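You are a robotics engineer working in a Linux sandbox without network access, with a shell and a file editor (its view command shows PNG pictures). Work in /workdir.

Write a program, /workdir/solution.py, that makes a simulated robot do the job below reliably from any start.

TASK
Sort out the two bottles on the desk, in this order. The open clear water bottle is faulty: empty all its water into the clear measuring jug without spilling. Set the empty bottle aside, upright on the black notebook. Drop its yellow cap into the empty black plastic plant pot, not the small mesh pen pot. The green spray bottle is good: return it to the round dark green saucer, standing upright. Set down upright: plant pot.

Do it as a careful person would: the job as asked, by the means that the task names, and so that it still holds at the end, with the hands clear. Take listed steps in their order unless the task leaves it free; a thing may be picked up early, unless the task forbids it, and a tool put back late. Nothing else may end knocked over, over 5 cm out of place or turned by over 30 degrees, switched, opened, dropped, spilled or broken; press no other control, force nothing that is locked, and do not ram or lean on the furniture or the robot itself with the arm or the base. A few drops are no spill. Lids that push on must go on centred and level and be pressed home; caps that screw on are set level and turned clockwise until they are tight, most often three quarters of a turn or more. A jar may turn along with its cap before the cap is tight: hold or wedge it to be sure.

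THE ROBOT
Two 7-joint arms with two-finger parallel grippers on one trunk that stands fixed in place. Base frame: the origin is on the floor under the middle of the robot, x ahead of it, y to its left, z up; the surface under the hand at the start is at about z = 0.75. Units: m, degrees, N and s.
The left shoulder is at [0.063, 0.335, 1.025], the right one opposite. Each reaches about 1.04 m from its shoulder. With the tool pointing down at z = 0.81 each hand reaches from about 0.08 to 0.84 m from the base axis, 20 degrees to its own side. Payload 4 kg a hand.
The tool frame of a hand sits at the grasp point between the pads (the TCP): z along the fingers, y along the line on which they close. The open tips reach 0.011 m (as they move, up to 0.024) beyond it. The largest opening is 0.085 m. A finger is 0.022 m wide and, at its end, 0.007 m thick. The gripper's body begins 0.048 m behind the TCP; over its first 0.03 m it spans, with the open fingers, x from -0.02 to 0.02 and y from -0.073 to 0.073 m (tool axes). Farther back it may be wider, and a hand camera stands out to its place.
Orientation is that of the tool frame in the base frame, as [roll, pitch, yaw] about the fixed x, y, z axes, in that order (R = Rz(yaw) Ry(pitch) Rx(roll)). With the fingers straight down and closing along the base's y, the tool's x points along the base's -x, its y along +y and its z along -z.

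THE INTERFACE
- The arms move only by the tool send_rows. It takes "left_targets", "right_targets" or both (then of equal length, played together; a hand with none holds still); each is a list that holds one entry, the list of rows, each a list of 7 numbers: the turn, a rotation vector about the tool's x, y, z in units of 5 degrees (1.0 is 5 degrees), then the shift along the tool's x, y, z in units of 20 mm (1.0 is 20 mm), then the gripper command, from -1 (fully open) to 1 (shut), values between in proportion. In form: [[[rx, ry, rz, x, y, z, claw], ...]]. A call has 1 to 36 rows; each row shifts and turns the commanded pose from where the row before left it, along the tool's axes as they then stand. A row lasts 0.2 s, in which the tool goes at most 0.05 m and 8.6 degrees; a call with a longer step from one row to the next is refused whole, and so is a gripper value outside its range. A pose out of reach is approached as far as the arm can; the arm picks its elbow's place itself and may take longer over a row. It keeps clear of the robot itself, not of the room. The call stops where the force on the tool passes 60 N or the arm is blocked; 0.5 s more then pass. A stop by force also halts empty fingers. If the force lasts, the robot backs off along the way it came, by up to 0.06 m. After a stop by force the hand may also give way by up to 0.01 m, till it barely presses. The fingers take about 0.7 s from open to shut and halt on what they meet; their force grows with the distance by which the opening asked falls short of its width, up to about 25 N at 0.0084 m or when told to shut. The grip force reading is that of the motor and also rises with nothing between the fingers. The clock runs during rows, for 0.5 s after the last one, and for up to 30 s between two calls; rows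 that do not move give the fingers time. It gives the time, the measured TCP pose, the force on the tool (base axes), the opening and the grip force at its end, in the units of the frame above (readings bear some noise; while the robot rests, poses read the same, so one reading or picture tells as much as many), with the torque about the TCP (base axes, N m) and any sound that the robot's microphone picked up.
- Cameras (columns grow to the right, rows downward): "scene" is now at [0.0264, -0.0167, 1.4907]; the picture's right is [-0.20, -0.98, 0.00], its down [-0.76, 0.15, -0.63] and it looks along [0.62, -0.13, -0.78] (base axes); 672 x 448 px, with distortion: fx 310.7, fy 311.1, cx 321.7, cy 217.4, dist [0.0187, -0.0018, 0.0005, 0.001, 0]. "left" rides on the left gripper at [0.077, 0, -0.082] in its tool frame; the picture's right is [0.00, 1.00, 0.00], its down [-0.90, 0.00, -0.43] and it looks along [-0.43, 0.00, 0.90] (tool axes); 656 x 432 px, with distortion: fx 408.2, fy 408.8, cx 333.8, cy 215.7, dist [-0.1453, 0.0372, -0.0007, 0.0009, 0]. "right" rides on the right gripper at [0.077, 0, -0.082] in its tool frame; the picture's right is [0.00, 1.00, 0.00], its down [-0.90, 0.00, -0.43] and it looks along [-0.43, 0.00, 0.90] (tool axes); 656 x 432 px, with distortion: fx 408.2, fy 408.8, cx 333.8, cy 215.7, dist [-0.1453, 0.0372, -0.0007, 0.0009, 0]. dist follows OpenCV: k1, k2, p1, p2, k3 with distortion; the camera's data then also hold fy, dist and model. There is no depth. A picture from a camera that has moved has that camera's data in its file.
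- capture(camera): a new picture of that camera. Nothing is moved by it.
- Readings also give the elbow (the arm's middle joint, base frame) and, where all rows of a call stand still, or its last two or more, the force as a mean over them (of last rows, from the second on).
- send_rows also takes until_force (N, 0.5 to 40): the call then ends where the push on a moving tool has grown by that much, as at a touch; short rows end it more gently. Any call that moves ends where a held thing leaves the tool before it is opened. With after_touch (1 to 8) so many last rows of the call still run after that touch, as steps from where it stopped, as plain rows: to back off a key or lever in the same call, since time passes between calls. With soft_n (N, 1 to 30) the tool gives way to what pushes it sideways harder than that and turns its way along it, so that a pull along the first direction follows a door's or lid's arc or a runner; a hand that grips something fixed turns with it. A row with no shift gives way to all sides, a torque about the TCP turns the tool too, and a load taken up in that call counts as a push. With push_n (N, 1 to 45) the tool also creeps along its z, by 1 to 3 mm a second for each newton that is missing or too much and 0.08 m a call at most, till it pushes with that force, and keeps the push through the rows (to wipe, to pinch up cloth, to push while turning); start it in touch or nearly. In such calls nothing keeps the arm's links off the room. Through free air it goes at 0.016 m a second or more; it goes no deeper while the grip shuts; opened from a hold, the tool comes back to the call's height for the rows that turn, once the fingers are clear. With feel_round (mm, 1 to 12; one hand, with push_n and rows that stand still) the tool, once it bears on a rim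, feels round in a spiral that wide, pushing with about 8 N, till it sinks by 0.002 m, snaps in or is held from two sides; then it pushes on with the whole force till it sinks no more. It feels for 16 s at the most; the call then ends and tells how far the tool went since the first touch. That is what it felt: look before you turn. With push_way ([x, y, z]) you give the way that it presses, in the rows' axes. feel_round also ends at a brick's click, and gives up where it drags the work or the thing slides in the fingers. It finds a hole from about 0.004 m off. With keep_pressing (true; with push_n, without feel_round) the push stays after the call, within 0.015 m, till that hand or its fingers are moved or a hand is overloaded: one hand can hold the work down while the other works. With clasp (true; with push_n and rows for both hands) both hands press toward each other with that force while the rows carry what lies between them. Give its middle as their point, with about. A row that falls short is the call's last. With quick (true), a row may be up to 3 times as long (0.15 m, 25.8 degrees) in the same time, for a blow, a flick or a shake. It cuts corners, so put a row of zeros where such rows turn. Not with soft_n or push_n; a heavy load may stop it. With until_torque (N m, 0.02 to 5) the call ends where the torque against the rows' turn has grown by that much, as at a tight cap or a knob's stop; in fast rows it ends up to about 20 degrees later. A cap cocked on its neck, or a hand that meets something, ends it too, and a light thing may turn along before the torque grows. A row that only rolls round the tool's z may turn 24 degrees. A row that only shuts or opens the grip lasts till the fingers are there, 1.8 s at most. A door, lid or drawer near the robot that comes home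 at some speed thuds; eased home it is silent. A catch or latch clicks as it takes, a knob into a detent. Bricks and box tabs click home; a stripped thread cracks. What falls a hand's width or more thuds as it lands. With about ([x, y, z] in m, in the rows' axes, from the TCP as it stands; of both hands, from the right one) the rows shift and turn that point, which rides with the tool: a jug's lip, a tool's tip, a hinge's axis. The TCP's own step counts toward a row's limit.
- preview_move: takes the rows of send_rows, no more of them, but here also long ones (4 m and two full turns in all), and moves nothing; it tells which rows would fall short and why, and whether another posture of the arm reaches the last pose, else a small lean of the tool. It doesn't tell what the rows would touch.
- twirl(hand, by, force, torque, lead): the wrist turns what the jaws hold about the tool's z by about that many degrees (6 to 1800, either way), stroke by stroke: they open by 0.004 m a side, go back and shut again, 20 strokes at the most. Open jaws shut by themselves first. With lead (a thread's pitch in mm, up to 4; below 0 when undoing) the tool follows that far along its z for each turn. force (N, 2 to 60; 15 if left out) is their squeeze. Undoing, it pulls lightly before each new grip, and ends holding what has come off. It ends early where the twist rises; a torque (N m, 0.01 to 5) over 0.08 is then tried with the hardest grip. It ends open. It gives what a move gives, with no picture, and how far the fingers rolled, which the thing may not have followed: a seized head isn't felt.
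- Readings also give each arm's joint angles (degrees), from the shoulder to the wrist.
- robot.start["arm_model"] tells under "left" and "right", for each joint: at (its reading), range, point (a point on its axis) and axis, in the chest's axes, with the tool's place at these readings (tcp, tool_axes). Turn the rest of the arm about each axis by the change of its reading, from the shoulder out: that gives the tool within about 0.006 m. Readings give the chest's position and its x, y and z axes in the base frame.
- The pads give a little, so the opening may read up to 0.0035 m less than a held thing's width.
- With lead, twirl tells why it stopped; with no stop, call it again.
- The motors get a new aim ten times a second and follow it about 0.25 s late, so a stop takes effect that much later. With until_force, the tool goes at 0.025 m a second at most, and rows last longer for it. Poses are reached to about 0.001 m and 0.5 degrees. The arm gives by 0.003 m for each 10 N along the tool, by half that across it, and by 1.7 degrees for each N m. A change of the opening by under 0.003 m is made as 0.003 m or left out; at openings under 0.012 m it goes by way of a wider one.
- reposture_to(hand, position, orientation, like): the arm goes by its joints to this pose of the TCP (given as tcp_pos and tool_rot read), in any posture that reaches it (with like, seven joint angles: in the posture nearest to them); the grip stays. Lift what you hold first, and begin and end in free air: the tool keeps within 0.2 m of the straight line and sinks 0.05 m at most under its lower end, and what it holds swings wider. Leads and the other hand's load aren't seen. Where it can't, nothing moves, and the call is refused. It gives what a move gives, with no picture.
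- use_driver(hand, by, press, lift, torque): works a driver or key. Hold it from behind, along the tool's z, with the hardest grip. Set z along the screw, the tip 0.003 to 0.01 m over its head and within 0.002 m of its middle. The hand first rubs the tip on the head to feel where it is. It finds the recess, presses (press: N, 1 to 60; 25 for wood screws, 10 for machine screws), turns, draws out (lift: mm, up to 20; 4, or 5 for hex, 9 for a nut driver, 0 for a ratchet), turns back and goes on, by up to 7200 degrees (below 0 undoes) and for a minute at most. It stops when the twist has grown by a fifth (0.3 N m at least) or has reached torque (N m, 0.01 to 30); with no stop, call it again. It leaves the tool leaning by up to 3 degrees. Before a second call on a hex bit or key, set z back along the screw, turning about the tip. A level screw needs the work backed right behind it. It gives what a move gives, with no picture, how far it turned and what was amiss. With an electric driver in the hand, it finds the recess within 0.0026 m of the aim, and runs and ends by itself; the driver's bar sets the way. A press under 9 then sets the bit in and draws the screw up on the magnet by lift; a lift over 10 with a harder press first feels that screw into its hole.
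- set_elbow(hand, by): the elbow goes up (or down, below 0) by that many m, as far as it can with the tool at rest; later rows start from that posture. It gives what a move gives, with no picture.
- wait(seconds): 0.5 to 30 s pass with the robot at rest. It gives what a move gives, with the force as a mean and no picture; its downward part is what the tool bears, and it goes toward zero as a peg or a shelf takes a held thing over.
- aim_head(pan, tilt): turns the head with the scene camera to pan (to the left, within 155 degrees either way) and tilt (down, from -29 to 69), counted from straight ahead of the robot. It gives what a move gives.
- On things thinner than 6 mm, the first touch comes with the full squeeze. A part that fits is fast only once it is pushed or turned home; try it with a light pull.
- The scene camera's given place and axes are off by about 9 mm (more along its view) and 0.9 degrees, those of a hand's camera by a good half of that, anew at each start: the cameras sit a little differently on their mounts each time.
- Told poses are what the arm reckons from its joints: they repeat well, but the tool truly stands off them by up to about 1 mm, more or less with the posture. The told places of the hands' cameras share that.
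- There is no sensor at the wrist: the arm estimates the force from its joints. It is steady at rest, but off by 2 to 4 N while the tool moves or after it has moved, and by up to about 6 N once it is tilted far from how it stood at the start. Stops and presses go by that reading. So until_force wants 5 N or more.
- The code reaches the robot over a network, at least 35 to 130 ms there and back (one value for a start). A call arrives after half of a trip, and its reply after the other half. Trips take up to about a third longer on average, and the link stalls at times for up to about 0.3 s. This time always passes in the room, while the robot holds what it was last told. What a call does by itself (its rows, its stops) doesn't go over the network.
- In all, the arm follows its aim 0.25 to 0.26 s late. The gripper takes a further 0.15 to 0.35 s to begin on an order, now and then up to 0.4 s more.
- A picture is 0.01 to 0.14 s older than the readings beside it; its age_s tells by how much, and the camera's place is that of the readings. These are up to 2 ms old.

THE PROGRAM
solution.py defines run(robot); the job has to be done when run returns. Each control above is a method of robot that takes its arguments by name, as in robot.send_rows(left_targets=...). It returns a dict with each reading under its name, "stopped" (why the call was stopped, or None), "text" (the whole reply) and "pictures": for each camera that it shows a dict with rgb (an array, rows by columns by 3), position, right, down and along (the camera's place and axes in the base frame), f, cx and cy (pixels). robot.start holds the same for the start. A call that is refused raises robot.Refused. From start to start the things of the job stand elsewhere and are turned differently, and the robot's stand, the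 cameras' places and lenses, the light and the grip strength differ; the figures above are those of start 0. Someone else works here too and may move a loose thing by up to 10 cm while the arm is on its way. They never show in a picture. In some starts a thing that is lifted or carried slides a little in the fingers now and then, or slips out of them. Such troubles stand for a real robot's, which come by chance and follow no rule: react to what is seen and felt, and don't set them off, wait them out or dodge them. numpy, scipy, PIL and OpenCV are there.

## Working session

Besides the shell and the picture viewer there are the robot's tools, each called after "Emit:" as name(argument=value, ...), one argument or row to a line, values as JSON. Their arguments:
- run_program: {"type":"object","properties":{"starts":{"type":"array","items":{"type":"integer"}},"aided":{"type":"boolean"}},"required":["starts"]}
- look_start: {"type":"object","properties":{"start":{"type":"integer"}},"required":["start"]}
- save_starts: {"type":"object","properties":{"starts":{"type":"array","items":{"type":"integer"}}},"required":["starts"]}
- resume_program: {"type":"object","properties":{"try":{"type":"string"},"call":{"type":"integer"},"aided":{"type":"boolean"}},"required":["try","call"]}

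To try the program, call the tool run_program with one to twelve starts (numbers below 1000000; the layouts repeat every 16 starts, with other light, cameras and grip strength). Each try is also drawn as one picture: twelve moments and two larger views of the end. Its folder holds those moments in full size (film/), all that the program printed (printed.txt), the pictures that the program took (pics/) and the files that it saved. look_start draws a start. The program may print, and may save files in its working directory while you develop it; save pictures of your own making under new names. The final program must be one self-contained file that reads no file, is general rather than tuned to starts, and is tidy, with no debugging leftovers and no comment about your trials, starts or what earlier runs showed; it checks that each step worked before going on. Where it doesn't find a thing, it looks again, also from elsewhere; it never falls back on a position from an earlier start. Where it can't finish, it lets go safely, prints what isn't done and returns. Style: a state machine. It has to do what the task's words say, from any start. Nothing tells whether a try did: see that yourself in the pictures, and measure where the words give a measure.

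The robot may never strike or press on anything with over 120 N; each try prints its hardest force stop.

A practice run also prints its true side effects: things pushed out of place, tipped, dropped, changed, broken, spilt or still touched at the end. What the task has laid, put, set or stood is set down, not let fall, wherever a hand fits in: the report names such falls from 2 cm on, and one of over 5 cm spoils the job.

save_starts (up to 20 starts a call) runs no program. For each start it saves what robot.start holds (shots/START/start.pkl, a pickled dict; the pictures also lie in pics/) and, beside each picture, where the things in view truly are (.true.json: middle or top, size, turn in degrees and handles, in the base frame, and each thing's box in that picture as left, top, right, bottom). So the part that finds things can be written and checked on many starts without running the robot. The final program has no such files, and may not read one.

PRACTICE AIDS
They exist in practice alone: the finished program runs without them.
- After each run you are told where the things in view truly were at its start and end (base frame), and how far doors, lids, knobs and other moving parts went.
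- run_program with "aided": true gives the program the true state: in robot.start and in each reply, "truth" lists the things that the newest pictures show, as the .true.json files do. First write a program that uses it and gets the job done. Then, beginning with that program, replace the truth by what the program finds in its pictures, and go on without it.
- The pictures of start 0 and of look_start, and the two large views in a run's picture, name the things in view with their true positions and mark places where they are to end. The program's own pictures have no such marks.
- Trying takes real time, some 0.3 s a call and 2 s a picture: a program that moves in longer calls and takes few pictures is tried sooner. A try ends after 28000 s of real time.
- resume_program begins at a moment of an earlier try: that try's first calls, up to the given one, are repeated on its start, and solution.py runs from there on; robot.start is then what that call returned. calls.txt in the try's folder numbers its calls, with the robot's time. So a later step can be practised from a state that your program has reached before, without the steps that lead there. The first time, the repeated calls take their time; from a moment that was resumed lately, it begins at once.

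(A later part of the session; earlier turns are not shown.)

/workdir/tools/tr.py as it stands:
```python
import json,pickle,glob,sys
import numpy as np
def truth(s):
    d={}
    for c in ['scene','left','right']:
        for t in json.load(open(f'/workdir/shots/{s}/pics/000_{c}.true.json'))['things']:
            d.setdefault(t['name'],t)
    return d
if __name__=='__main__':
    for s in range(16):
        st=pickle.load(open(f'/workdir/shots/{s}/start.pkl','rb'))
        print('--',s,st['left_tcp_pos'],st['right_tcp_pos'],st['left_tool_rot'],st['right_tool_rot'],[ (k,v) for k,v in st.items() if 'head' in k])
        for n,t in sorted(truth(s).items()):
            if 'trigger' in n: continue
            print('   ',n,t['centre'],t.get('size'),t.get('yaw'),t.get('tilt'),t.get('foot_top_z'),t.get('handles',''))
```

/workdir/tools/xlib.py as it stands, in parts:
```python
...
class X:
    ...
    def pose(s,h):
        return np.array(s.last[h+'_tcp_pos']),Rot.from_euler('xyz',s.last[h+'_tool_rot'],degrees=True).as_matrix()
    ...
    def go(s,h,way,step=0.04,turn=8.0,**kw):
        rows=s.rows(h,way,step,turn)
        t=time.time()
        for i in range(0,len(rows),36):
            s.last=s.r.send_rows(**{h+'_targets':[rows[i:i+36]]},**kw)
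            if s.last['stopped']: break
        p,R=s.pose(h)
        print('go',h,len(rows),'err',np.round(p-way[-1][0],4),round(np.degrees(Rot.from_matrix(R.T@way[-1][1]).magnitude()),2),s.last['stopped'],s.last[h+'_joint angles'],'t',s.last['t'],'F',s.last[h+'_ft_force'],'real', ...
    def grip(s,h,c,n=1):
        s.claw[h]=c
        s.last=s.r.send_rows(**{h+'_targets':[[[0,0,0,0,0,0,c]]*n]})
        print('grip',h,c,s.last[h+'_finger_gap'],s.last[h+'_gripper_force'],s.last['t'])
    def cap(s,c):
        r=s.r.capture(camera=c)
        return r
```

View /workdir/view/a.jpg

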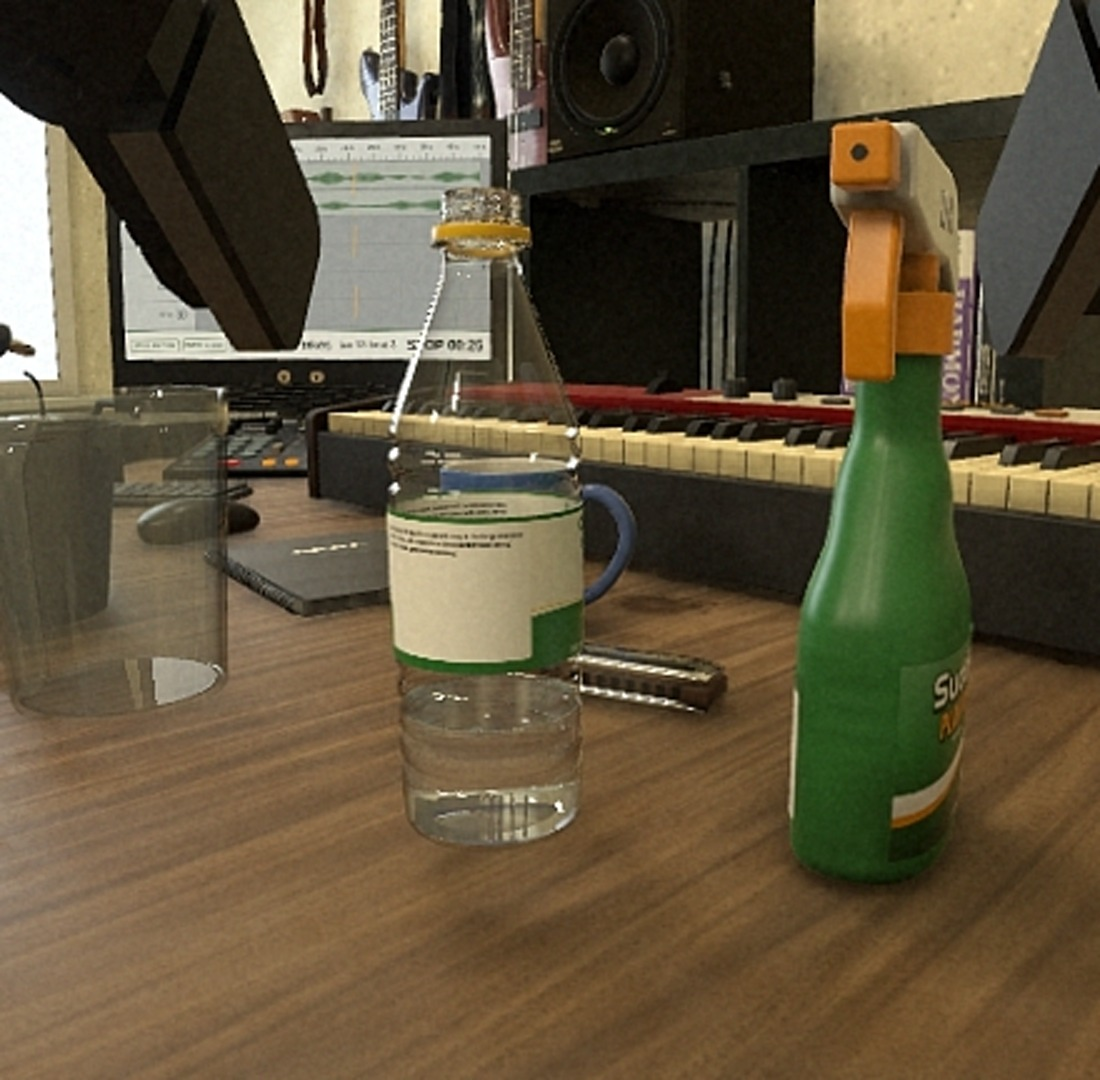

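View /workdir/view/b.jpg

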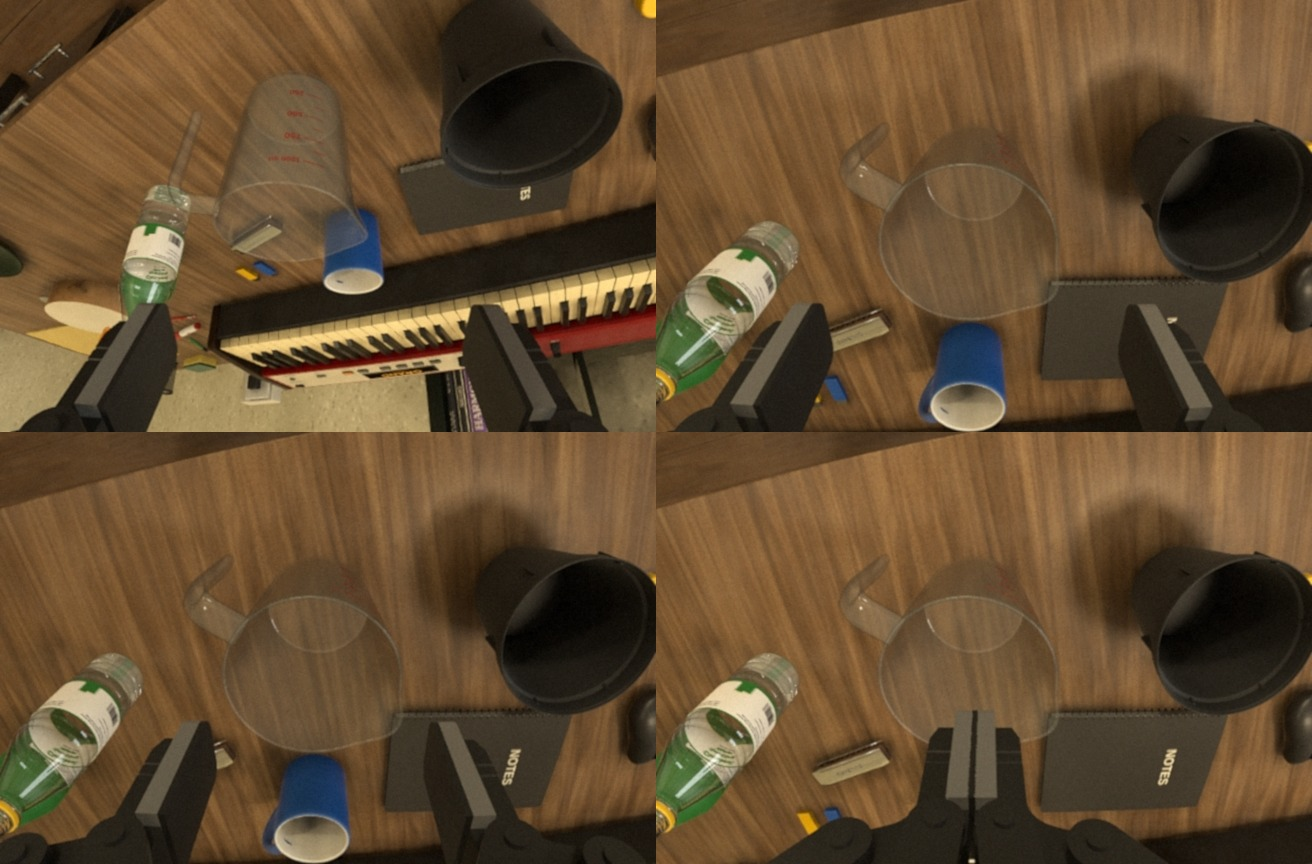

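```bash
cd /workdir; cat > tools/kin.py <<'E'
import pickle, numpy as np
from scipy.spatial.transform import Rotation as Rot
def tool(yaw, dip, roll=0.0):
    y,d=np.radians([yaw,dip])
    z=np.array([np.cos(d)*np.cos(y),np.cos(d)*np.sin(y),-np.sin(d)])
    yy=np.array([-np.sin(y),np.cos(y),0])
    return np.column_stack([np.cross(yy,z),yy,z])@Rot.from_euler('z',roll,degrees=True).as_matrix()
def rot(a,t):
    K=np.array([[0,-a[2],a[1]],[a[2],0,-a[0]],[-a[1],a[0],0]])
    return np.eye(3)+np.sin(t)*K+(1-np.cos(t))*K@K
class Arm:
    def __init__(s,st,h):
        m=st['arm_model'][h]; c=np.array(st['chest position'])
        s.at=np.radians(m['at']); s.lim=np.radians(m['range']); s.pt=np.array(m['point'])+c
        s.ax=np.array(m['axis']); s.ax/=np.linalg.norm(s.ax,axis=1)[:,None]
        s.tcp=np.array(m['tcp'])+c; s.R=Rot.from_matrix(np.array(m['tool_axes']).T).as_matrix()
    def fk(s,q):
        R=np.eye(3); t=np.zeros(3); P=[];A=[]
        for i in range(7):
            P.append(R@s.pt[i]+t); A.append(R@s.ax[i])
            Ri=rot(s.ax[i],q[i]-s.at[i])
            t=R@(s.pt[i]-Ri@s.pt[i])+t; R=R@Ri
        return R@s.tcp+t,R@s.R,np.array(P),np.array(A)
    def step(s,q,p,R,lam=0.01,w=1.0,it=5):
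        for _ in range(it):
            x,S,P,A=s.fk(q)
            e=np.r_[p-x,w*Rot.from_matrix(R@S.T).as_rotvec()]
            J=np.vstack([np.cross(A,x-P).T,w*A.T])
            q=q+J.T@np.linalg.solve(J@J.T+lam**2*np.eye(6),e)
            q=np.clip(q,s.lim[:,0],s.lim[:,1])
        return q
    def follow(s,q,p1,R1,n=30,**k):
        p0,R0,_,_=s.fk(q); rv=Rot.from_matrix(R0.T@R1).as_rotvec()
        for i in range(1,n+1):
            q=s.step(q,p0+(p1-p0)*i/n,R0@Rot.from_rotvec(rv*i/n).as_matrix(),**k)
        return q
if __name__=='__main__':
    np.set_printoptions(precision=3,suppress=True,linewidth=150)
    st=pickle.load(open('/workdir/shots/0/start.pkl','rb'))
    for h in ['left','right']:
        a=Arm(st,h); print(h,*a.fk(np.zeros(7)),sep='\n')
    a=Arm(st,'left')
    seq=[[31.9, 2.5, 1.5, 73.2, -0.1, 104.3, 149.7],[90.8, -37.0, 70.2, 71.0, 39.4, 116.9, 175.3],[96.8, -39.7, 51.7, 125.0, 45.6, 56.8, 148.1],[159.4, -36.4, 104.8, 81.9, 35.0, 87.9, 137.4]]
    for q0,q1 in zip(seq,seq[1:]):
        p,R,P,_=a.fk(np.radians(q1))
        q=a.follow(np.radians(q0),p,R)
        print(p,np.degrees(q),q1,P[3],a.fk(q)[2][3])
E
python3 tools/kin.py
```

```text
left
[0.06  0.329 2.069]
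[[-1. -0. -0.]
 [ 0. -1.  0.]
 [-0.  0.  1.]]
[[0.06  0.33  0.896]
 [0.06  0.335 1.025]
 [0.06  0.342 1.235]
 [0.06  0.335 1.446]
 [0.06  0.329 1.654]
 [0.06  0.329 1.76 ]
 [0.06  0.329 1.927]]
[[ 0.  0. -1.]
 [ 0.  1.  0.]
 [-0. -0.  1.]
 [ 0.  1. -0.]
 [-0.  0.  1.]
 [ 0.  1. -0.]
 [-0.  0.  1.]]
right
[ 0.06  -0.329  2.07 ]
[[-1. -0.  0.]
 [ 0. -1. -0.]
 [ 0. -0.  1.]]
[[ 0.06  -0.33   0.896]
 [ 0.06  -0.335  1.025]
 [ 0.06  -0.342  1.235]
 [ 0.06  -0.336  1.446]
 [ 0.06  -0.329  1.654]
 [ 0.06  -0.329  1.76 ]
 [ 0.06  -0.329  1.927]]
[[ 0.  0.  1.]
 [-0.  1.  0.]
 [-0.  0. -1.]
 [ 0.  1. -0.]
 [-0.  0. -1.]
 [-0.  1.  0.]
 [-0.  0. -1.]]
[0.35  0.55  1.201] [ 90.598 -36.701  70.599  71.005  39.082 116.637 175.   ] [90.8, -37.0, 70.2, 71.0, 39.4, 116.9, 175.3] [0.073 0.578 1.365] [0.072 0.576 1.366]
[0.401 0.25  1.05 ] [ 93.39  -37.125  52.048 125.008  42.381  53.802 151.997] [96.8, -39.7, 51.7, 125.0, 45.6, 56.8, 148.1] [0.099 0.592 1.352] [0.083 0.579 1.363]
[0.48 0.15 1.05] [159.818 -35.381 106.716  81.889  33.689  87.145 138.598] [159.4, -36.4, 104.8, 81.9, 35.0, 87.9, 137.4] [0.294 0.403 1.367] [0.289 0.399 1.371]
```

```bash
cd /workdir; cat >> tools/xlib.py <<'E'
def skew(a):
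    return np.array([[0,-a[2],a[1]],[a[2],0,-a[0]],[-a[1],a[0],0]])
class Kin:
    def __init__(s,st,h):
        m=st['arm_model'][h]; c=np.array(st['chest position'])
        s.at=np.radians(m['at']); s.lim=np.radians(m['range'])[:,1]; s.pt=np.array(m['point'])+c
        s.ax=np.array(m['axis']); s.ax/=np.linalg.norm(s.ax,axis=1)[:,None]
        s.K=np.array([skew(a) for a in s.ax]); s.K2=s.K@s.K
        s.tcp=np.array(m['tcp'])+c; s.R=Rot.from_matrix(np.array(m['tool_axes']).T).as_matrix()
    def fk(s,q):
        d=(q-s.at)[...,None,None]
        Ri=np.eye(3)+np.sin(d)*s.K+(1-np.cos(d))*s.K2
        n=len(q); R=np.broadcast_to(np.eye(3),(n,3,3)); P=np.empty((n,7,3)); A=np.empty((n,7,3))
        at=np.broadcast_to(s.pt[0],(n,3)); nxt=np.vstack([s.pt[1:],s.tcp])-s.pt
        for i in range(7):
            P[:,i]=at; R=R@Ri[:,i]; A[:,i]=R@s.ax[i]; at=at+R@nxt[i]
        return at,R@s.R,P,A
    def step(s,q,p,R,it=2,lam=0.01,cap=0.5):
        for _ in range(it):
            x,S,P,A=s.fk(q)
            e=np.hstack([p-x,Rot.from_matrix(R@S.transpose(0,2,1)).as_rotvec()])
            Jt=np.concatenate([np.cross(A,x[:,None]-P),A],axis=2)
            dq=(Jt@np.linalg.solve(Jt.transpose(0,2,1)@Jt+lam**2*np.eye(6),e[...,None]))[...,0]
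            dq*=np.minimum(1,cap/(np.abs(dq).max(1)+1e-9))[:,None]
            q=np.clip(q+dq,-s.lim,s.lim); q[:,3]=np.maximum(q[:,3],0.035)
        return q,np.linalg.norm(e,axis=1)
    def postures(s,p,R,n=300):
        q=np.random.default_rng(0).uniform(-0.9,0.9,(n,7))*s.lim; q[:,3]=np.abs(q[:,3])
        q,e=s.step(q,np.array(p),R,it=40,lam=0.03)
        return q[e<1e-3]
def look_pose(target,yaw,pitch,dist):
    """tool pose whose camera looks at target along yaw/pitch from dist"""
    R=tool(yaw,pitch+25.5)
    along=R@np.array([-0.43,0,0.903])
    return np.array(target)-dist*along-R@np.array([0.077,0,-0.082]),R
def repost(x,h,p,R,like=None):
    k=Kin(x.r.start,h); q0=np.radians(x.last[h+'_joint angles'])
    if like is None:
        Q=k.postures(p,R)
        if not len(Q): print('no posture'); return False
        P=k.fk(Q)[2]
        m=(k.lim-np.abs(Q)).min(1)
        c=np.linalg.norm(Q-q0,axis=1)-4*np.minimum(m,0.3)+10*np.maximum(0,1.1-P[:,3,2])
        Q=Q[np.argsort(c)][::8][:6]
    else: Q=[np.radians(like)]
    for q in Q:
        t=time.time()
        try:
            x.last=x.r.reposture_to(hand=h,position=list(map(float,p)),orientation=Rot.from_matrix(R).as_euler('xyz',degrees=True).tolist(),like=np.degrees(q).tolist())
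            print('repost',h,np.degrees(q).round(1),x.last[h+'_joint angles'],x.last['t'],'err',(x.pose(h)[0]-p).round(4),x.last['stopped'],'real',round(time.time()-t,1))
            return True
        except x.r.Refused as e:
            print('refused',np.degrees(q).round(1),e)
    return False
E
cat tools/xlib.py > solution.py; cat >> solution.py <<'E'
def run(robot):
    x=X(robot)
    T={t['name']:t for t in robot.start['truth']}
    m=np.array(T['plant mister']['centre']); my=T['plant mister']['yaw']
    repost(x,'left',[0.40,0.35,1.15],tool(-10,80))
    robot.aim_head(pan=0,tilt=45)
    repost(x,'right',[0.45,-0.35,1.15],tool(10,80))
    for yaw,pitch,dist in [(my-90,8,0.30),(my-90,45,0.30),(my-135,12,0.3),(my-45,12,0.3)]:
        p,R=look_pose(m+[0,0,0.02],yaw,pitch,dist)
        print(yaw,p)
        if repost(x,'right',p+[0,0,0.15],R):
            x.go('right',[(p,R)]); x.cap('right'); x.go('right',[(p+[0,0,0.15],R)])
    repost(x,'right',m+[-0.02,0,0.2],tool(10,75)); x.cap('right')
    # the hands look at each other
    repost(x,'right',[0.55,-0.2,1.15],tool(10,85))
    p,R=look_pose([0.55,-0.2,1.25],-80,5,0.36)
    repost(x,'left',p,R); x.cap('left')
    x.go('right',[([0.55,-0.2,1.15],tool(-80,90))]); x.cap('left')
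    x.grip('right',0.3); x.cap('left')
    x.go('right',[([0.55,-0.2,1.15],tool(-170,90))]); x.cap('left')
E
```

```text
(no output)
```

Emit:
run_program(
  starts=[10],
  aided=true,
)

```text
start 10: the program ran to its end; ended at 70 s after 30 calls; force stops 0; side effects: none; picture: runs/003_start10/film.png
truly, at the start (base frame, m): water bottle middle [0.468, -0.079, 0.856], turned -139.0 degrees; water jug middle [0.517, 0.173, 0.822], turned 23.0 degrees; song notebook middle [0.76, 0.23, 0.756], turned -10.0 degrees; lid middle [0.57, 0.42, 0.756], turned -90.0 degrees; plastic plant pot middle [0.457, 0.4, 0.81], turned -78.0 degrees; plant mister middle [0.764, -0.423, 0.862], turned 84.0 degrees; plant saucer middle [0.478, -0.378, 0.76], turned -104.0 degrees
truly, at the end (base frame, m): water bottle middle [0.468, -0.079, 0.856], turned -139.0 degrees; water jug middle [0.517, 0.173, 0.822], turned 23.0 degrees; song notebook middle [0.76, 0.23, 0.756], turned -10.0 degrees; plastic plant pot middle [0.457, 0.4, 0.81], turned -78.0 degrees; plant mister middle [0.764, -0.423, 0.862], turned 84.0 degrees; plant saucer middle [0.478, -0.378, 0.76], turned -104.0 degrees; plant mister trigger middle [0.761, -0.453, 0.93], turned to -0.0 degrees (shut 0.0, open 20.0); harmonica middle [0.7, -0.1, 0.76], turned -75.0 degrees
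truly, parts that move: plant mister trigger turns from 0 (shut) to 20 (open) degrees: -0 at the start, -0 to -0 on the way, -0 at the end; b six piano key turns from 0 (shut) to 2 (open) degrees: -0 at the start, -0 to -0 on the way, -0 at the end; c seven piano key turns from 0 (shut) to 2 (open) degrees: -0 at the start, -0 to -0 on the way, -0 at the end; a six piano key turns from 0 (shut) to 2 (open) degrees: -0 at the start, -0 to -0 on the way, -0 at the end; g six piano key turns from 0 (shut) to 2 (open) degrees: -0 at the start, -0 to -0 on the way, -0 at the end; f six piano key turns from 0 (shut) to 2 (open) degrees: -0 at the start, -0 to -0 on the way, -0 at the end; e six piano key turns from 0 (shut) to 2 (open) degrees: -0 at the start, -0 to -0 on the way, -0 at the end; a sharp six piano key turns from 0 (shut) to 2 (open) degrees: -0 at the start, -0 to -0 on the way, -0 at the end
0, 102.4, 73.7, 102.8] 13.8 err [0.0004 0.0002 0.0002] None real 6.3
go right 4 err [ 0.0006 -0.0003  0.    ] 0.3 None [117.2, -73.1, 83.0, 139.8, 131.4, 79.4, 86.7] t 16.0 F [-1.1, -0.1, -0.2] real 3.8 []
go right 4 err [-0.0001 -0.0007 -0.0004] 0.3 None [109.1, -57.6, 62.1, 125.7, 103.1, 72.9, 102.2] t 18.4 F [-0.9, -0.2, -1.9] real 3.0 []
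-6.0 [ 0.65254048 -0.41128513  1.04270702]
repost right [141.7 -43.3  92.3  48.7  58.8  99.5 157.3] [141.9, -43.5, 91.9, 48.5, 59.4, 100.0, 157.2] 22.6 err [ 0.0002 -0.0005 -0.0003] None real 6.1
go right 4 err [ 0.0004  0.0003 -0.0001] 0.27 None [132.0, -51.1, 91.9, 77.2, 63.3, 81.1, 142.9] t 24.8 F [-1.3, -0.8, -0.1] real 3.8 []
go right 4 err [-0.0009 -0.0005  0.0006] 0.36 None [141.2, -43.8, 90.4, 49.1, 59.9, 100.0, 156.8] t 26.4 F [-0.8, -1.3, -1.9] real 2.1 []
-51.0 [ 0.64976574 -0.28193243  0.95574066]
repost right [ 63.8  38.7  63.8  82.1  15.2  53.2 108.2] [62.2, 37.3, 59.9, 81.8, 19.0, 54.2, 105.3] 31.1 err [ 0.0006 -0.0004 -0.0001] None real 7.0
go right 4 err [-0.0001  0.0008 -0.0003] 0.2 None [62.2, 50.1, 58.7, 94.9, 15.0, 35.4, 95.3] t 32.5 F [0.1, 1.1, 1.6] real 3.4 []
go right 4 err [-0.0003 -0.0005  0.0006] 0.12 None [62.5, 37.1, 60.3, 82.0, 18.6, 53.9, 105.9] t 34.0 F [0.6, 0.7, -0.5] real 2.2 []
39.0 [ 0.62293243 -0.53723426  0.95574066]
repost right [-16.8  37.1  50.3  76.7 101.6 -95.3 108.2] [-17.8, 36.6, 48.1, 76.4, 102.8, -94.3, 107.6] 42.5 err [0.0006 0.     0.0007] None real 11.9
go right 4 err [-0.0008  0.0001 -0.001 ] 0.22 None [-18.5, 46.9, 44.8, 89.7, 96.0, -87.0, 127.9] t 44.1 F [0.3, 0.1, -1.2] real 3.3 []
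go right 4 err [ 0.0002 -0.0012  0.0004] 0.29 None [-17.5, 36.6, 48.9, 76.6, 102.4, -94.4, 107.8] t 45.7 F [-0.7, -0.2, -2.0] real 2.2 []
repost right [  7.6  53.6  70.   37.2 117.9 -96.   37.1] [7.2, 53.0, 67.3, 37.2, 120.3, -95.2, 36.6] 50.1 err [ 0.     -0.0001  0.0003] None real 6.4
repost right [ 44.8  29.9  59.9  58.8 152.4 -98.8  14.5] [44.9, 29.7, 59.6, 58.7, 152.8, -98.7, 14.2] 52.9 err [-0.0003  0.0001  0.0006] None real 3.9
repost left [-36.   20.6 -60.3  71.6 144.9 -68.7  66.9] [-35.1, 19.9, -58.0, 71.8, 143.3, -69.2, 67.8] 62.2 err [ 0.0006  0.0005 -0.0006] None real 13.8
go right 12 err [ 0.0008 -0.0003  0.0004] 0.22 None [43.7, 39.0, 75.7, 51.0, 139.1, -111.8, -69.5] t 65.4 F [0.0, -1.4, 0.1] real 4.5 []
grip right 0.3 0.0299 0.0 67.0
go right 12 err [-0.0009  0.0004 -0.0011] 0.24 None [45.7, 42.1, 85.7, 52.3, 132.6, -114.3, -155.8] t 70.2 F [-0.1, -0.9, 1.0] real 4.7 []
```

```bash
cd /workdir; ls runs/003_start10/pics/*.png; cat > tools/cam.py <<'E'
import json,cv2,numpy as np
def load(path):
    j=json.load(open(path+'.json')); j={k:(np.array(v,float) if isinstance(v,list) else v) for k,v in j.items()}
    j['rgb']=cv2.imread(path+'.png')[:,:,::-1].copy(); return j
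def proj(c,P):
    P=np.asarray(P,float)-c['position']; x=P@c['right']; y=P@c['down']; z=P@c['along']
    x=x/z;y=y/z;r=x*x+y*y;k1,k2,p1,p2,k3=c['dist']; g=1+k1*r+k2*r*r+k3*r**3
    return np.stack([c['f']*(x*g+2*p1*x*y+p2*(r+2*x*x))+c['cx'],c['fy']*(y*g+p1*(r+2*y*y)+2*p2*x*y)+c['cy']],-1)
def ortho(c,o,u,v,ur,vr,s=0.0003):
    U,V=np.meshgrid(np.arange(*ur,s),np.arange(vr[1],vr[0],-s))
    m=proj(c,np.array(o)+U[...,None]*np.array(u)+V[...,None]*np.array(v)).astype(np.float32)
    im=cv2.remap(c['rgb'][:,:,::-1].copy(),m[...,0],m[...,1],cv2.INTER_CUBIC)
    ov=im.copy()
    for a in np.arange(np.ceil(ur[0]*50)/50,ur[1],0.02):
        i=int(round((a-ur[0])/s)); cv2.line(ov,(i,0),(i,im.shape[0]),(255,255,0),1); cv2.putText(im,f'{a*1000:.0f}',(i+2,12),0,0.4,(255,255,255))
    for a in np.arange(np.ceil(vr[0]*50)/50,vr[1],0.02):
        i=int(round((vr[1]-a)/s)); cv2.line(ov,(0,i),(im.shape[1],i),(255,255,0),1); cv2.putText(im,f'{a*1000:.0f}',(0,i-2),0,0.4,(255,255,255))
    return cv2.addWeighted(im,0.7,ov,0.3,0)
E
python3 - <<'E'
import sys,glob; sys.path.insert(0,'tools')
from cam import *
fs=sorted(f[:-4] for f in glob.glob('runs/003_start10/pics/*.png'))[3:]
print(fs)
y=np.radians(84)
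a=ortho(load(fs[0]),[0.764,-0.423,0.75],[np.cos(y),np.sin(y),0],[0,0,1],(-0.07,0.07),(-0.02,0.25))
c=load('runs/002_start0/pics/014_right')
def side(c,o):
    d=np.array(o)-c['position']; d[2]=0; d/=np.linalg.norm(d)
    return ortho(c,o,[d[1],-d[0],0],[0,0,1],(-0.06,0.06),(-0.02,0.25))
cv2.imwrite('view/a.jpg',np.hstack([a,side(c,[0.643,-0.216,0.75]),side(c,[0.576,-0.103,0.75])]),[1,92])
ims=[cv2.imread(f+'.png')[::-1,::-1] for f in fs[1:5]]
cv2.imwrite('view/b.jpg',np.vstack([np.hstack(ims[:2]),np.hstack(ims[2:])]),[1,92])
o=[0.55,-0.2,1.15]
def hs(c):
    return ortho(c,o,[np.sin(np.radians(-80)),-np.cos(np.radians(-80)),0],[0,0,1],(-0.125,0.125),(-0.04,0.27),0.0006)
cv2.imwrite('view/c.jpg',np.hstack([hs(load(f)) for f in fs[5:]]),[1,92])
E
```

```text
runs/003_start10/pics/000_left.png
runs/003_start10/pics/000_right.png
runs/003_start10/pics/000_scene.png
runs/003_start10/pics/008_right.png
runs/003_start10/pics/013_right.png
runs/003_start10/pics/018_right.png
runs/003_start10/pics/023_right.png
runs/003_start10/pics/027_right.png
runs/003_start10/pics/031_left.png
runs/003_start10/pics/033_left.png
runs/003_start10/pics/035_left.png
runs/003_start10/pics/038_left.png
['runs/003_start10/pics/008_right', 'runs/003_start10/pics/013_right', 'runs/003_start10/pics/018_right', 'runs/003_start10/pics/023_right', 'runs/003_start10/pics/027_right', 'runs/003_start10/pics/031_left', 'runs/003_start10/pics/033_left', 'runs/003_start10/pics/035_left', 'runs/003_start10/pics/038_left']
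```

View /workdir/view/a.jpg

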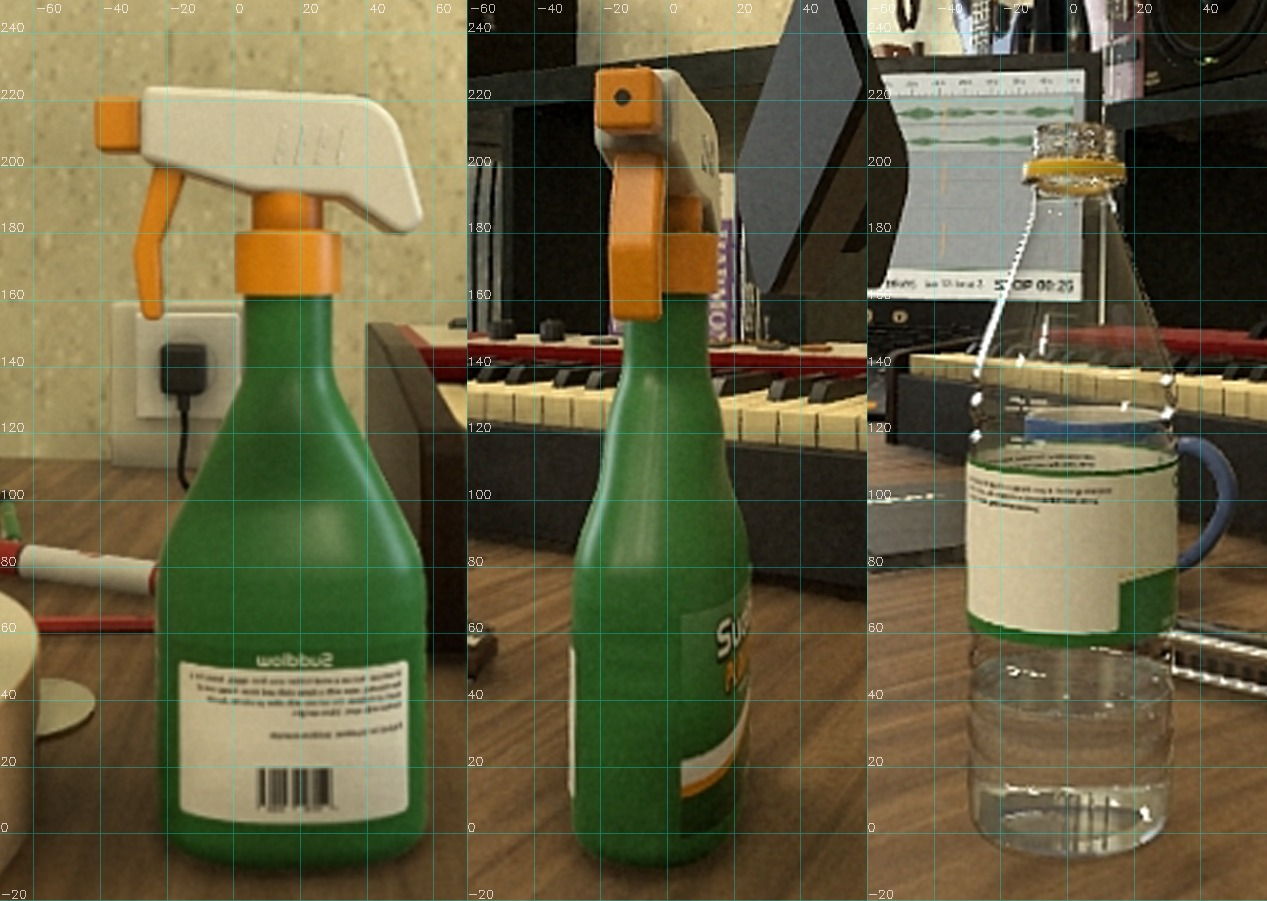

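View /workdir/view/b.jpg

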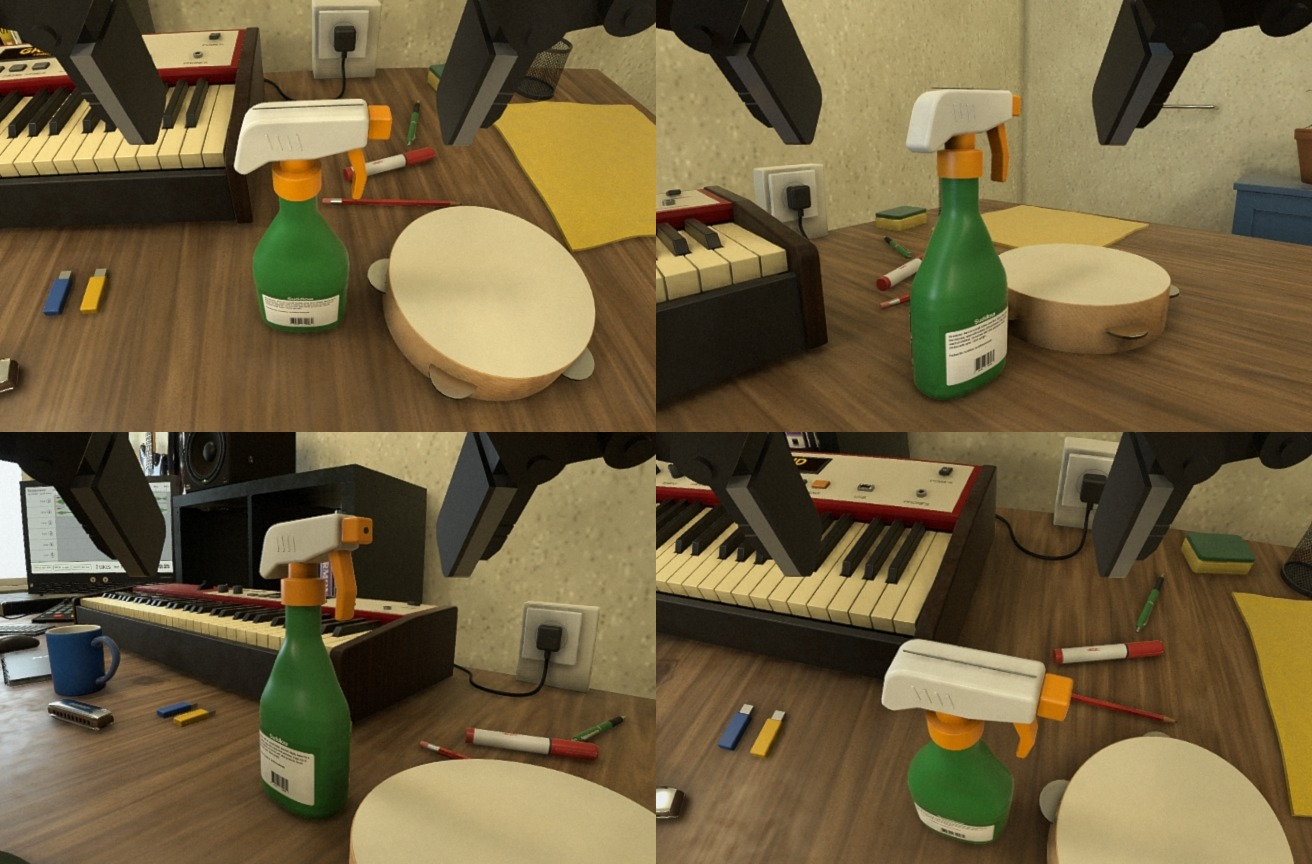

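View /workdir/view/c.jpg

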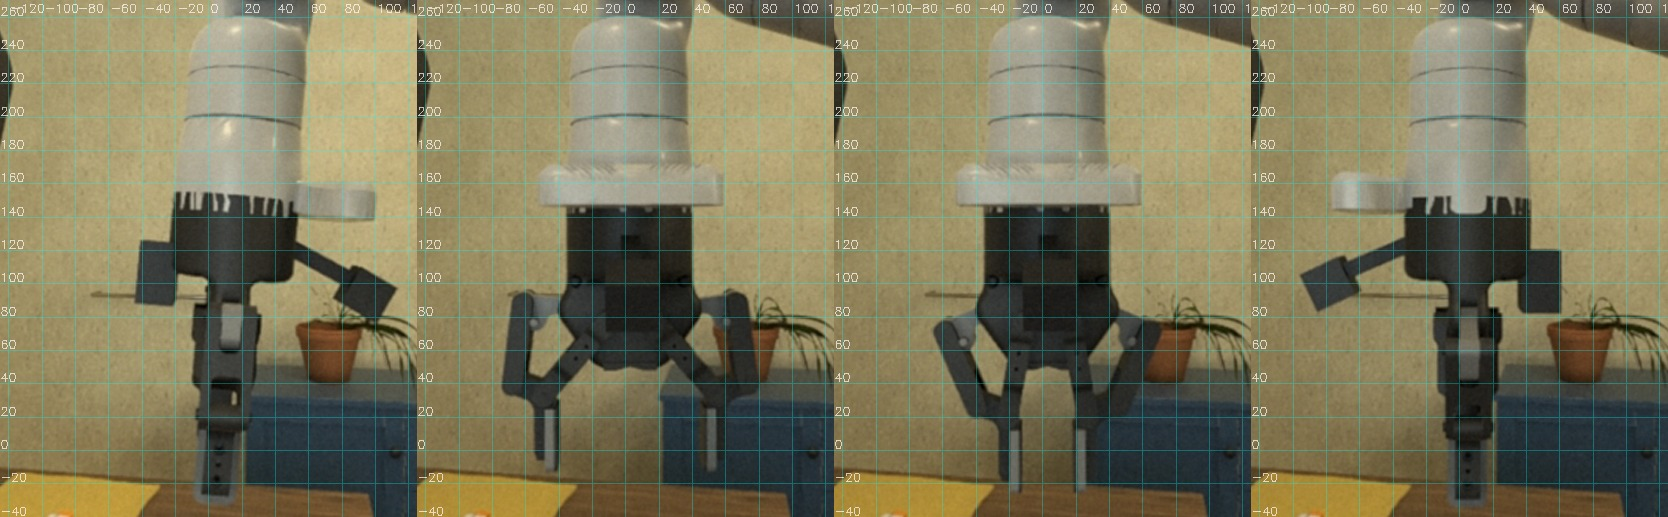

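```bash
cd /workdir; cat > tools/feas.py <<'E'
import sys,time; sys.path.insert(0,'/workdir/tools')
from xlib import *
from tr import truth
np.set_printoptions(precision=0,suppress=True,linewidth=170)
def dense(way,step=0.05,turn=10):
    out=[way[0]]
    for (p,R),(q,S) in zip(way,way[1:]):
        rv=Rot.from_matrix(R.T@S).as_rotvec()
        n=max(1,int(np.ceil(max(np.linalg.norm(q-p)/step,np.degrees(np.linalg.norm(rv))/turn))))
        out+=[(p+(q-p)*i/n,R@Rot.from_rotvec(rv*i/n).as_matrix()) for i in range(1,n+1)]
    return out
def run(k,Q,way):
    m=np.full(len(Q),9.); z=np.full(len(Q),9.); bad=np.zeros(len(Q),bool)
    for p,R in dense(way):
        Q,e=k.step(Q,p,R,it=3); bad|=e>0.003
        m=np.minimum(m,(k.lim-np.abs(Q)).min(1)); P=k.fk(Q)[2]; z=np.minimum(z,P[:,3,2])
        bad|=np.hypot(P[:,3,0],P[:,3,1])<0.22
    return Q,np.where(bad|(z<0.95),-1,np.degrees(m))
Z=np.array([0,0,1.]); A=30; HG=0.1
def pour(j,psi,th,side=1):
    h=np.array([np.cos(np.radians(psi)),np.sin(np.radians(psi)),0]); L=np.cross(Z,h)*side
    T=Rot.from_rotvec(-side*h*np.radians(th)).as_matrix()
    lip=np.r_[j,0.895+np.interp(th,[0,60,90,130],[0.13,0.11,0.07,0.04])]-L*np.interp(th,[0,60],[0.13,0.015])
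    return lip-T@Z*(0.213-HG),T@tool(psi,A)
if __name__=='__main__':
  for s in range(16):
    st=pickle.load(open(f'/workdir/shots/{s}/start.pkl','rb')); T=truth(s); k=Kin(st,'left')
    b=np.r_[T['water bottle']['centre'][:2],0.75+HG]; j=T['water jug']['centre'][:2]; nb=np.r_[T['song notebook']['centre'][:2],0.763+HG]
    line=f'{s:2d} '
    for pg in (-60,-40,-20,0,20):
        R=tool(pg,A); pre=b-0.12*R[:,2]
        Q0=k.postures(pre+0.12*Z,tool(pg,60),150)
        if not len(Q0): line+=f'|{pg}: none'; continue
        Q1,m1=run(k,Q0,[(pre+0.12*Z,tool(pg,60)),(pre,R),(b,R),(b+0.08*Z,R)])
        best=(-2,)
        for pp in (-60,-40,-20,0,20):
            Q2,m2=run(k,Q1,[(b+0.08*Z,R)]+[pour(j,pp,t) for t in (0,30,60,90,130,90,30,0)])
            m=np.minimum(m1,m2); i=m.argmax()
            if m[i]>best[0]: best=(m[i],pp,np.degrees(Q1[i]))
        line+=f'|{pg}: g{m1.max():3.0f} all{best[0]:3.0f} pp{best[1]:3d} '
        if pg==-20: ex=best[2]
    print(line,ex)
E
time python3 tools/feas.py
```

```text
 0 |-60: g 21 all -1 pp-60 |-40: g 13 all -1 pp-60 |-20: g 21 all -1 pp-60 |0: g 41 all -1 pp-60 |20: g 27 all -1 pp-60  [ 11.  85. -93. 107. 144.  98.  87.]
 1 |-60: g 33 all -1 pp-60 |-40: g 33 all -1 pp-60 |-20: g 43 all -1 pp-60 |0: g 26 all -1 pp-60 |20: none [ 46.  56. -35.  81. 109.  58.  65.]
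 2 |-60: g 24 all -1 pp-60 |-40: g 23 all -1 pp-60 |-20: g 37 all -1 pp-60 |0: g 29 all -1 pp-60 |20: g 10 all -1 pp-60  [ 37.  56. -48.  93. 118.  68.  61.]
 3 |-60: g 30 all -1 pp-60 |-40: g 37 all 22 pp-60 |-20: g 37 all 22 pp-60 |0: g 36 all 25 pp 20 |20: none [ 22.  71. -68.  79. -50. -68. -97.]
 4 |-60: g -1 all -1 pp-60 |-40: g -1 all -1 pp-60 |-20: g  6 all  6 pp-60 |0: g 31 all  2 pp-60 |20: g 16 all -1 pp-60  [ 21.  60. -72. 125. 124.  94.  51.]
 5 |-60: g 31 all -1 pp-60 |-40: g 29 all -1 pp-60 |-20: g 40 all -1 pp-60 |0: g 31 all -1 pp-60 |20: none [ 35.  59. -49.  87. 118.  65.  66.]
 6 |-60: g 34 all -1 pp-60 |-40: g 36 all  3 pp-60 |-20: g 38 all  3 pp-60 |0: g 27 all  3 pp-60 |20: none [ 31.  74. -73.  75. 131.  77.  84.]
 7 |-60: g -1 all -1 pp-60 |-40: g -1 all -1 pp-60 |-20: g -1 all -1 pp-60 |0: g 24 all -1 pp-60 |20: g 19 all -1 pp-60  [ 16.  63. -77. 131. 125. 100.  51.]
 8 |-60: g 39 all  5 pp-60 |-40: g 35 all -1 pp-60 |-20: g 39 all  3 pp 20 |0: none|20: none [-129.  -59.  152.   69.  102.   52.   72.]
 9 |-60: g 37 all  7 pp-60 |-40: g 35 all 12 pp-60 |-20: g 38 all 12 pp-60 |0: g -1 all -1 pp-60 |20: none [ 42.  75. -71.  70. 129.  82.  81.]
10 |-60: g  1 all -1 pp-60 |-40: g -1 all -1 pp-60 |-20: g 10 all -1 pp-60 |0: g 31 all -1 pp-60 |20: g 19 all -1 pp-60  [ 19.  68. -79. 122. 128. 100.  59.]
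11 |-60: g 36 all -1 pp-60 |-40: g 36 all  0 pp-60 |-20: g 37 all 12 pp-60 |0: g 31 all 12 pp-60 |20: none [ 22.  71. -65.  72. 127.  61.  87.]
12 |-60: g 32 all -1 pp-60 |-40: g 36 all 16 pp-60 |-20: g 36 all 16 pp-60 |0: g -1 all -1 pp-60 |20: none [ 28.  78. -76.  68. 134.  72.  91.]
13 |-60: g -1 all -1 pp-60 |-40: g -1 all -1 pp-60 |-20: g -1 all -1 pp-60 |0: g 21 all -1 pp-60 |20: g 15 all -1 pp-60  [ 21.  61. -75. 132. 122. 102.  46.]
14 |-60: g 32 all  3 pp-60 |-40: g 34 all -1 pp-60 |-20: g 32 all -1 pp-60 |0: g -1 all -1 pp-60 |20: none [-77. -80. -94.  71. 122. -32. -24.]
15 |-60: g 22 all -1 pp-60 |-40: g 14 all 14 pp-60 |-20: g 20 all 15 pp-60 |0: g 38 all 13 pp-60 |20: g 33 all  7 pp 20  [  7.  65. -72. 108. 134.  75.  71.]
real	0m26.405s
user	0m26.038s
sys	0m0.189s
```

```bash
cd /workdir; cat > tools/feas2.py <<'E'
from feas import *
for s in (0,1,3,7,10,14,15):
    st=pickle.load(open(f'/workdir/shots/{s}/start.pkl','rb')); T=truth(s); k=Kin(st,'left')
    j=T['water jug']['centre'][:2]
    for side in (1,-1):
        line=f'{s:2d} {side:2d} '
        for pp in (-120,-100,-80,-60,-40,0,20,35,50,65):
            way=[pour(j,pp,t,side) for t in (0,30,60,90,130)]
            Q=k.postures(*way[2],200)
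            if not len(Q): line+=f'|{pp}: --'; continue
            Q0,m0=run(k,Q,way[2::-1]); Q1,m1=run(k,Q,way[2:])
            m=np.minimum(m0,m1); line+=f'|{pp}:{m.max():3.0f}'
            if pp==35: i=m.argmax(); ex=np.degrees([Q0[i],Q1[i]])
        print(line,*ex)
E
cd tools; time python3 feas2.py
```

```text
 0  1 |-120: -1|-100: 11|-80: 11|-60: -1|-40: -1|0: -1|20: -1|35:  2|50: 25|65: 17 [ 46.  55. -17.  79.  77.  80.  48.] [  46.   64.  -14.  108.  123.  115. -111.]
 0 -1 |-120: 16|-100: 38|-80: 30|-60: 13|-40:  3|0: -1|20:  2|35:  4|50: -1|65: -1 [  60.   34.    5.  133.  -99.  -58. -164.] [  57.   64.    1.  102. -110. -113.  -39.]
 1  1 |-120: -1|-100: 15|-80:  6|-60: -1|-40: -1|0: -1|20: -1|35:  3|50: 15|65: 12 [ 50.  57. -19.  74.  76.  85.  49.] [  53.   64.  -12.  105.  118.  114. -110.]
 1 -1 |-120: 24|-100: 42|-80: 24|-60:  9|-40: -1|0: -1|20:  4|35: -1|50: -1|65: -1 [ -86. -119.  -43.  128.  -77.   84. -175.] [ -81. -116.  -77.   97.  -12.   65. -136.]
 3  1 |-120: -1|-100: 19|-80: 28|-60: 22|-40: -1|0:  2|20: 15|35: -1|50: -1|65: -1 [-127.  -85.  -77.    2.  136.  -99.  -92.] [-109. -126.  -25.   70.  115.  -51. -175.]
 3 -1 |-120: -1|-100: 34|-80: 45|-60: 32|-40: 17|0: 17|20: 10|35: -1|50: -1|65: -- [  72.  124.  166.  100.  -91.  110. -175.] [  65.  126.  170.   61.  -53.  103. -112.]
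 7  1 |-120: -1|-100: 12|-80:  8|-60: -1|-40: -1|0: -1|20: -1|35: -1|50: 23|65: 20 [-113.  -52. -157.   86.   54.   56.   56.] [ -78. -117.  -83.  113.   10.    6.  -68.]
 7 -1 |-120: 21|-100: 38|-80: 26|-60:  9|-40: --|0: -1|20: -1|35:  3|50: -1|65: -1 [ 58.  33.   1. 138.  83.  60.  10.] [ 55.  63.  -2. 108.  68. 114. 135.]
10  1 |-120: -1|-100:  9|-80: 11|-60: -1|-40: -1|0: --|20: -1|35: 14|50: 24|65: 24 [57. 48.  7. 91. 67. 63. 47.] [  58.   62.    7.  118.  114.  103. -128.]
10 -1 |-120: 16|-100: 33|-80: 29|-60: 13|-40:  0|0: -1|20: -1|35:  4|50: -1|65: -1 [ 54.  33.   3. 141.  90.  58.   7.] [ 54.  62.   2. 111.  70. 110. 133.]
14  1 |-120:  4|-100: 24|-80: 11|-60:  6|-40: -1|0: -1|20:  3|35:  4|50: -1|65: -1 [ 55.  70. -28.  44.  83.  97.  63.] [ 55.  70. -19.  84. 124. 113. -92.]
14 -1 |-120: 24|-100: 45|-80: 27|-60: 15|-40:  6|0:  6|20:  0|35: -1|50: -1|65: -- [  77.  126.  173.  111.  -81.  117. -175.] [  81.  126.  156.   78.  -42.   97. -107.]
15  1 |-120: --|-100:  8|-80: 26|-60: 15|-40: 12|0: -1|20:  3|35: 30|50: 28|65: -1 [53. 62.  5. 59. 61. 70. 66.] [  60.   66.   16.   94.  115.   87. -114.]
15 -1 |-120: -1|-100: 24|-80: 46|-60: 29|-40: 19|0: 12|20: 16|35: 10|50: -1|65: -1 [  58.   38.   14.  119. -100.  -52. -152.] [  56.   67.   11.   87. -104. -107.  -24.]
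real	0m9.962s
user	0m10.088s
sys	0m0.063s
```

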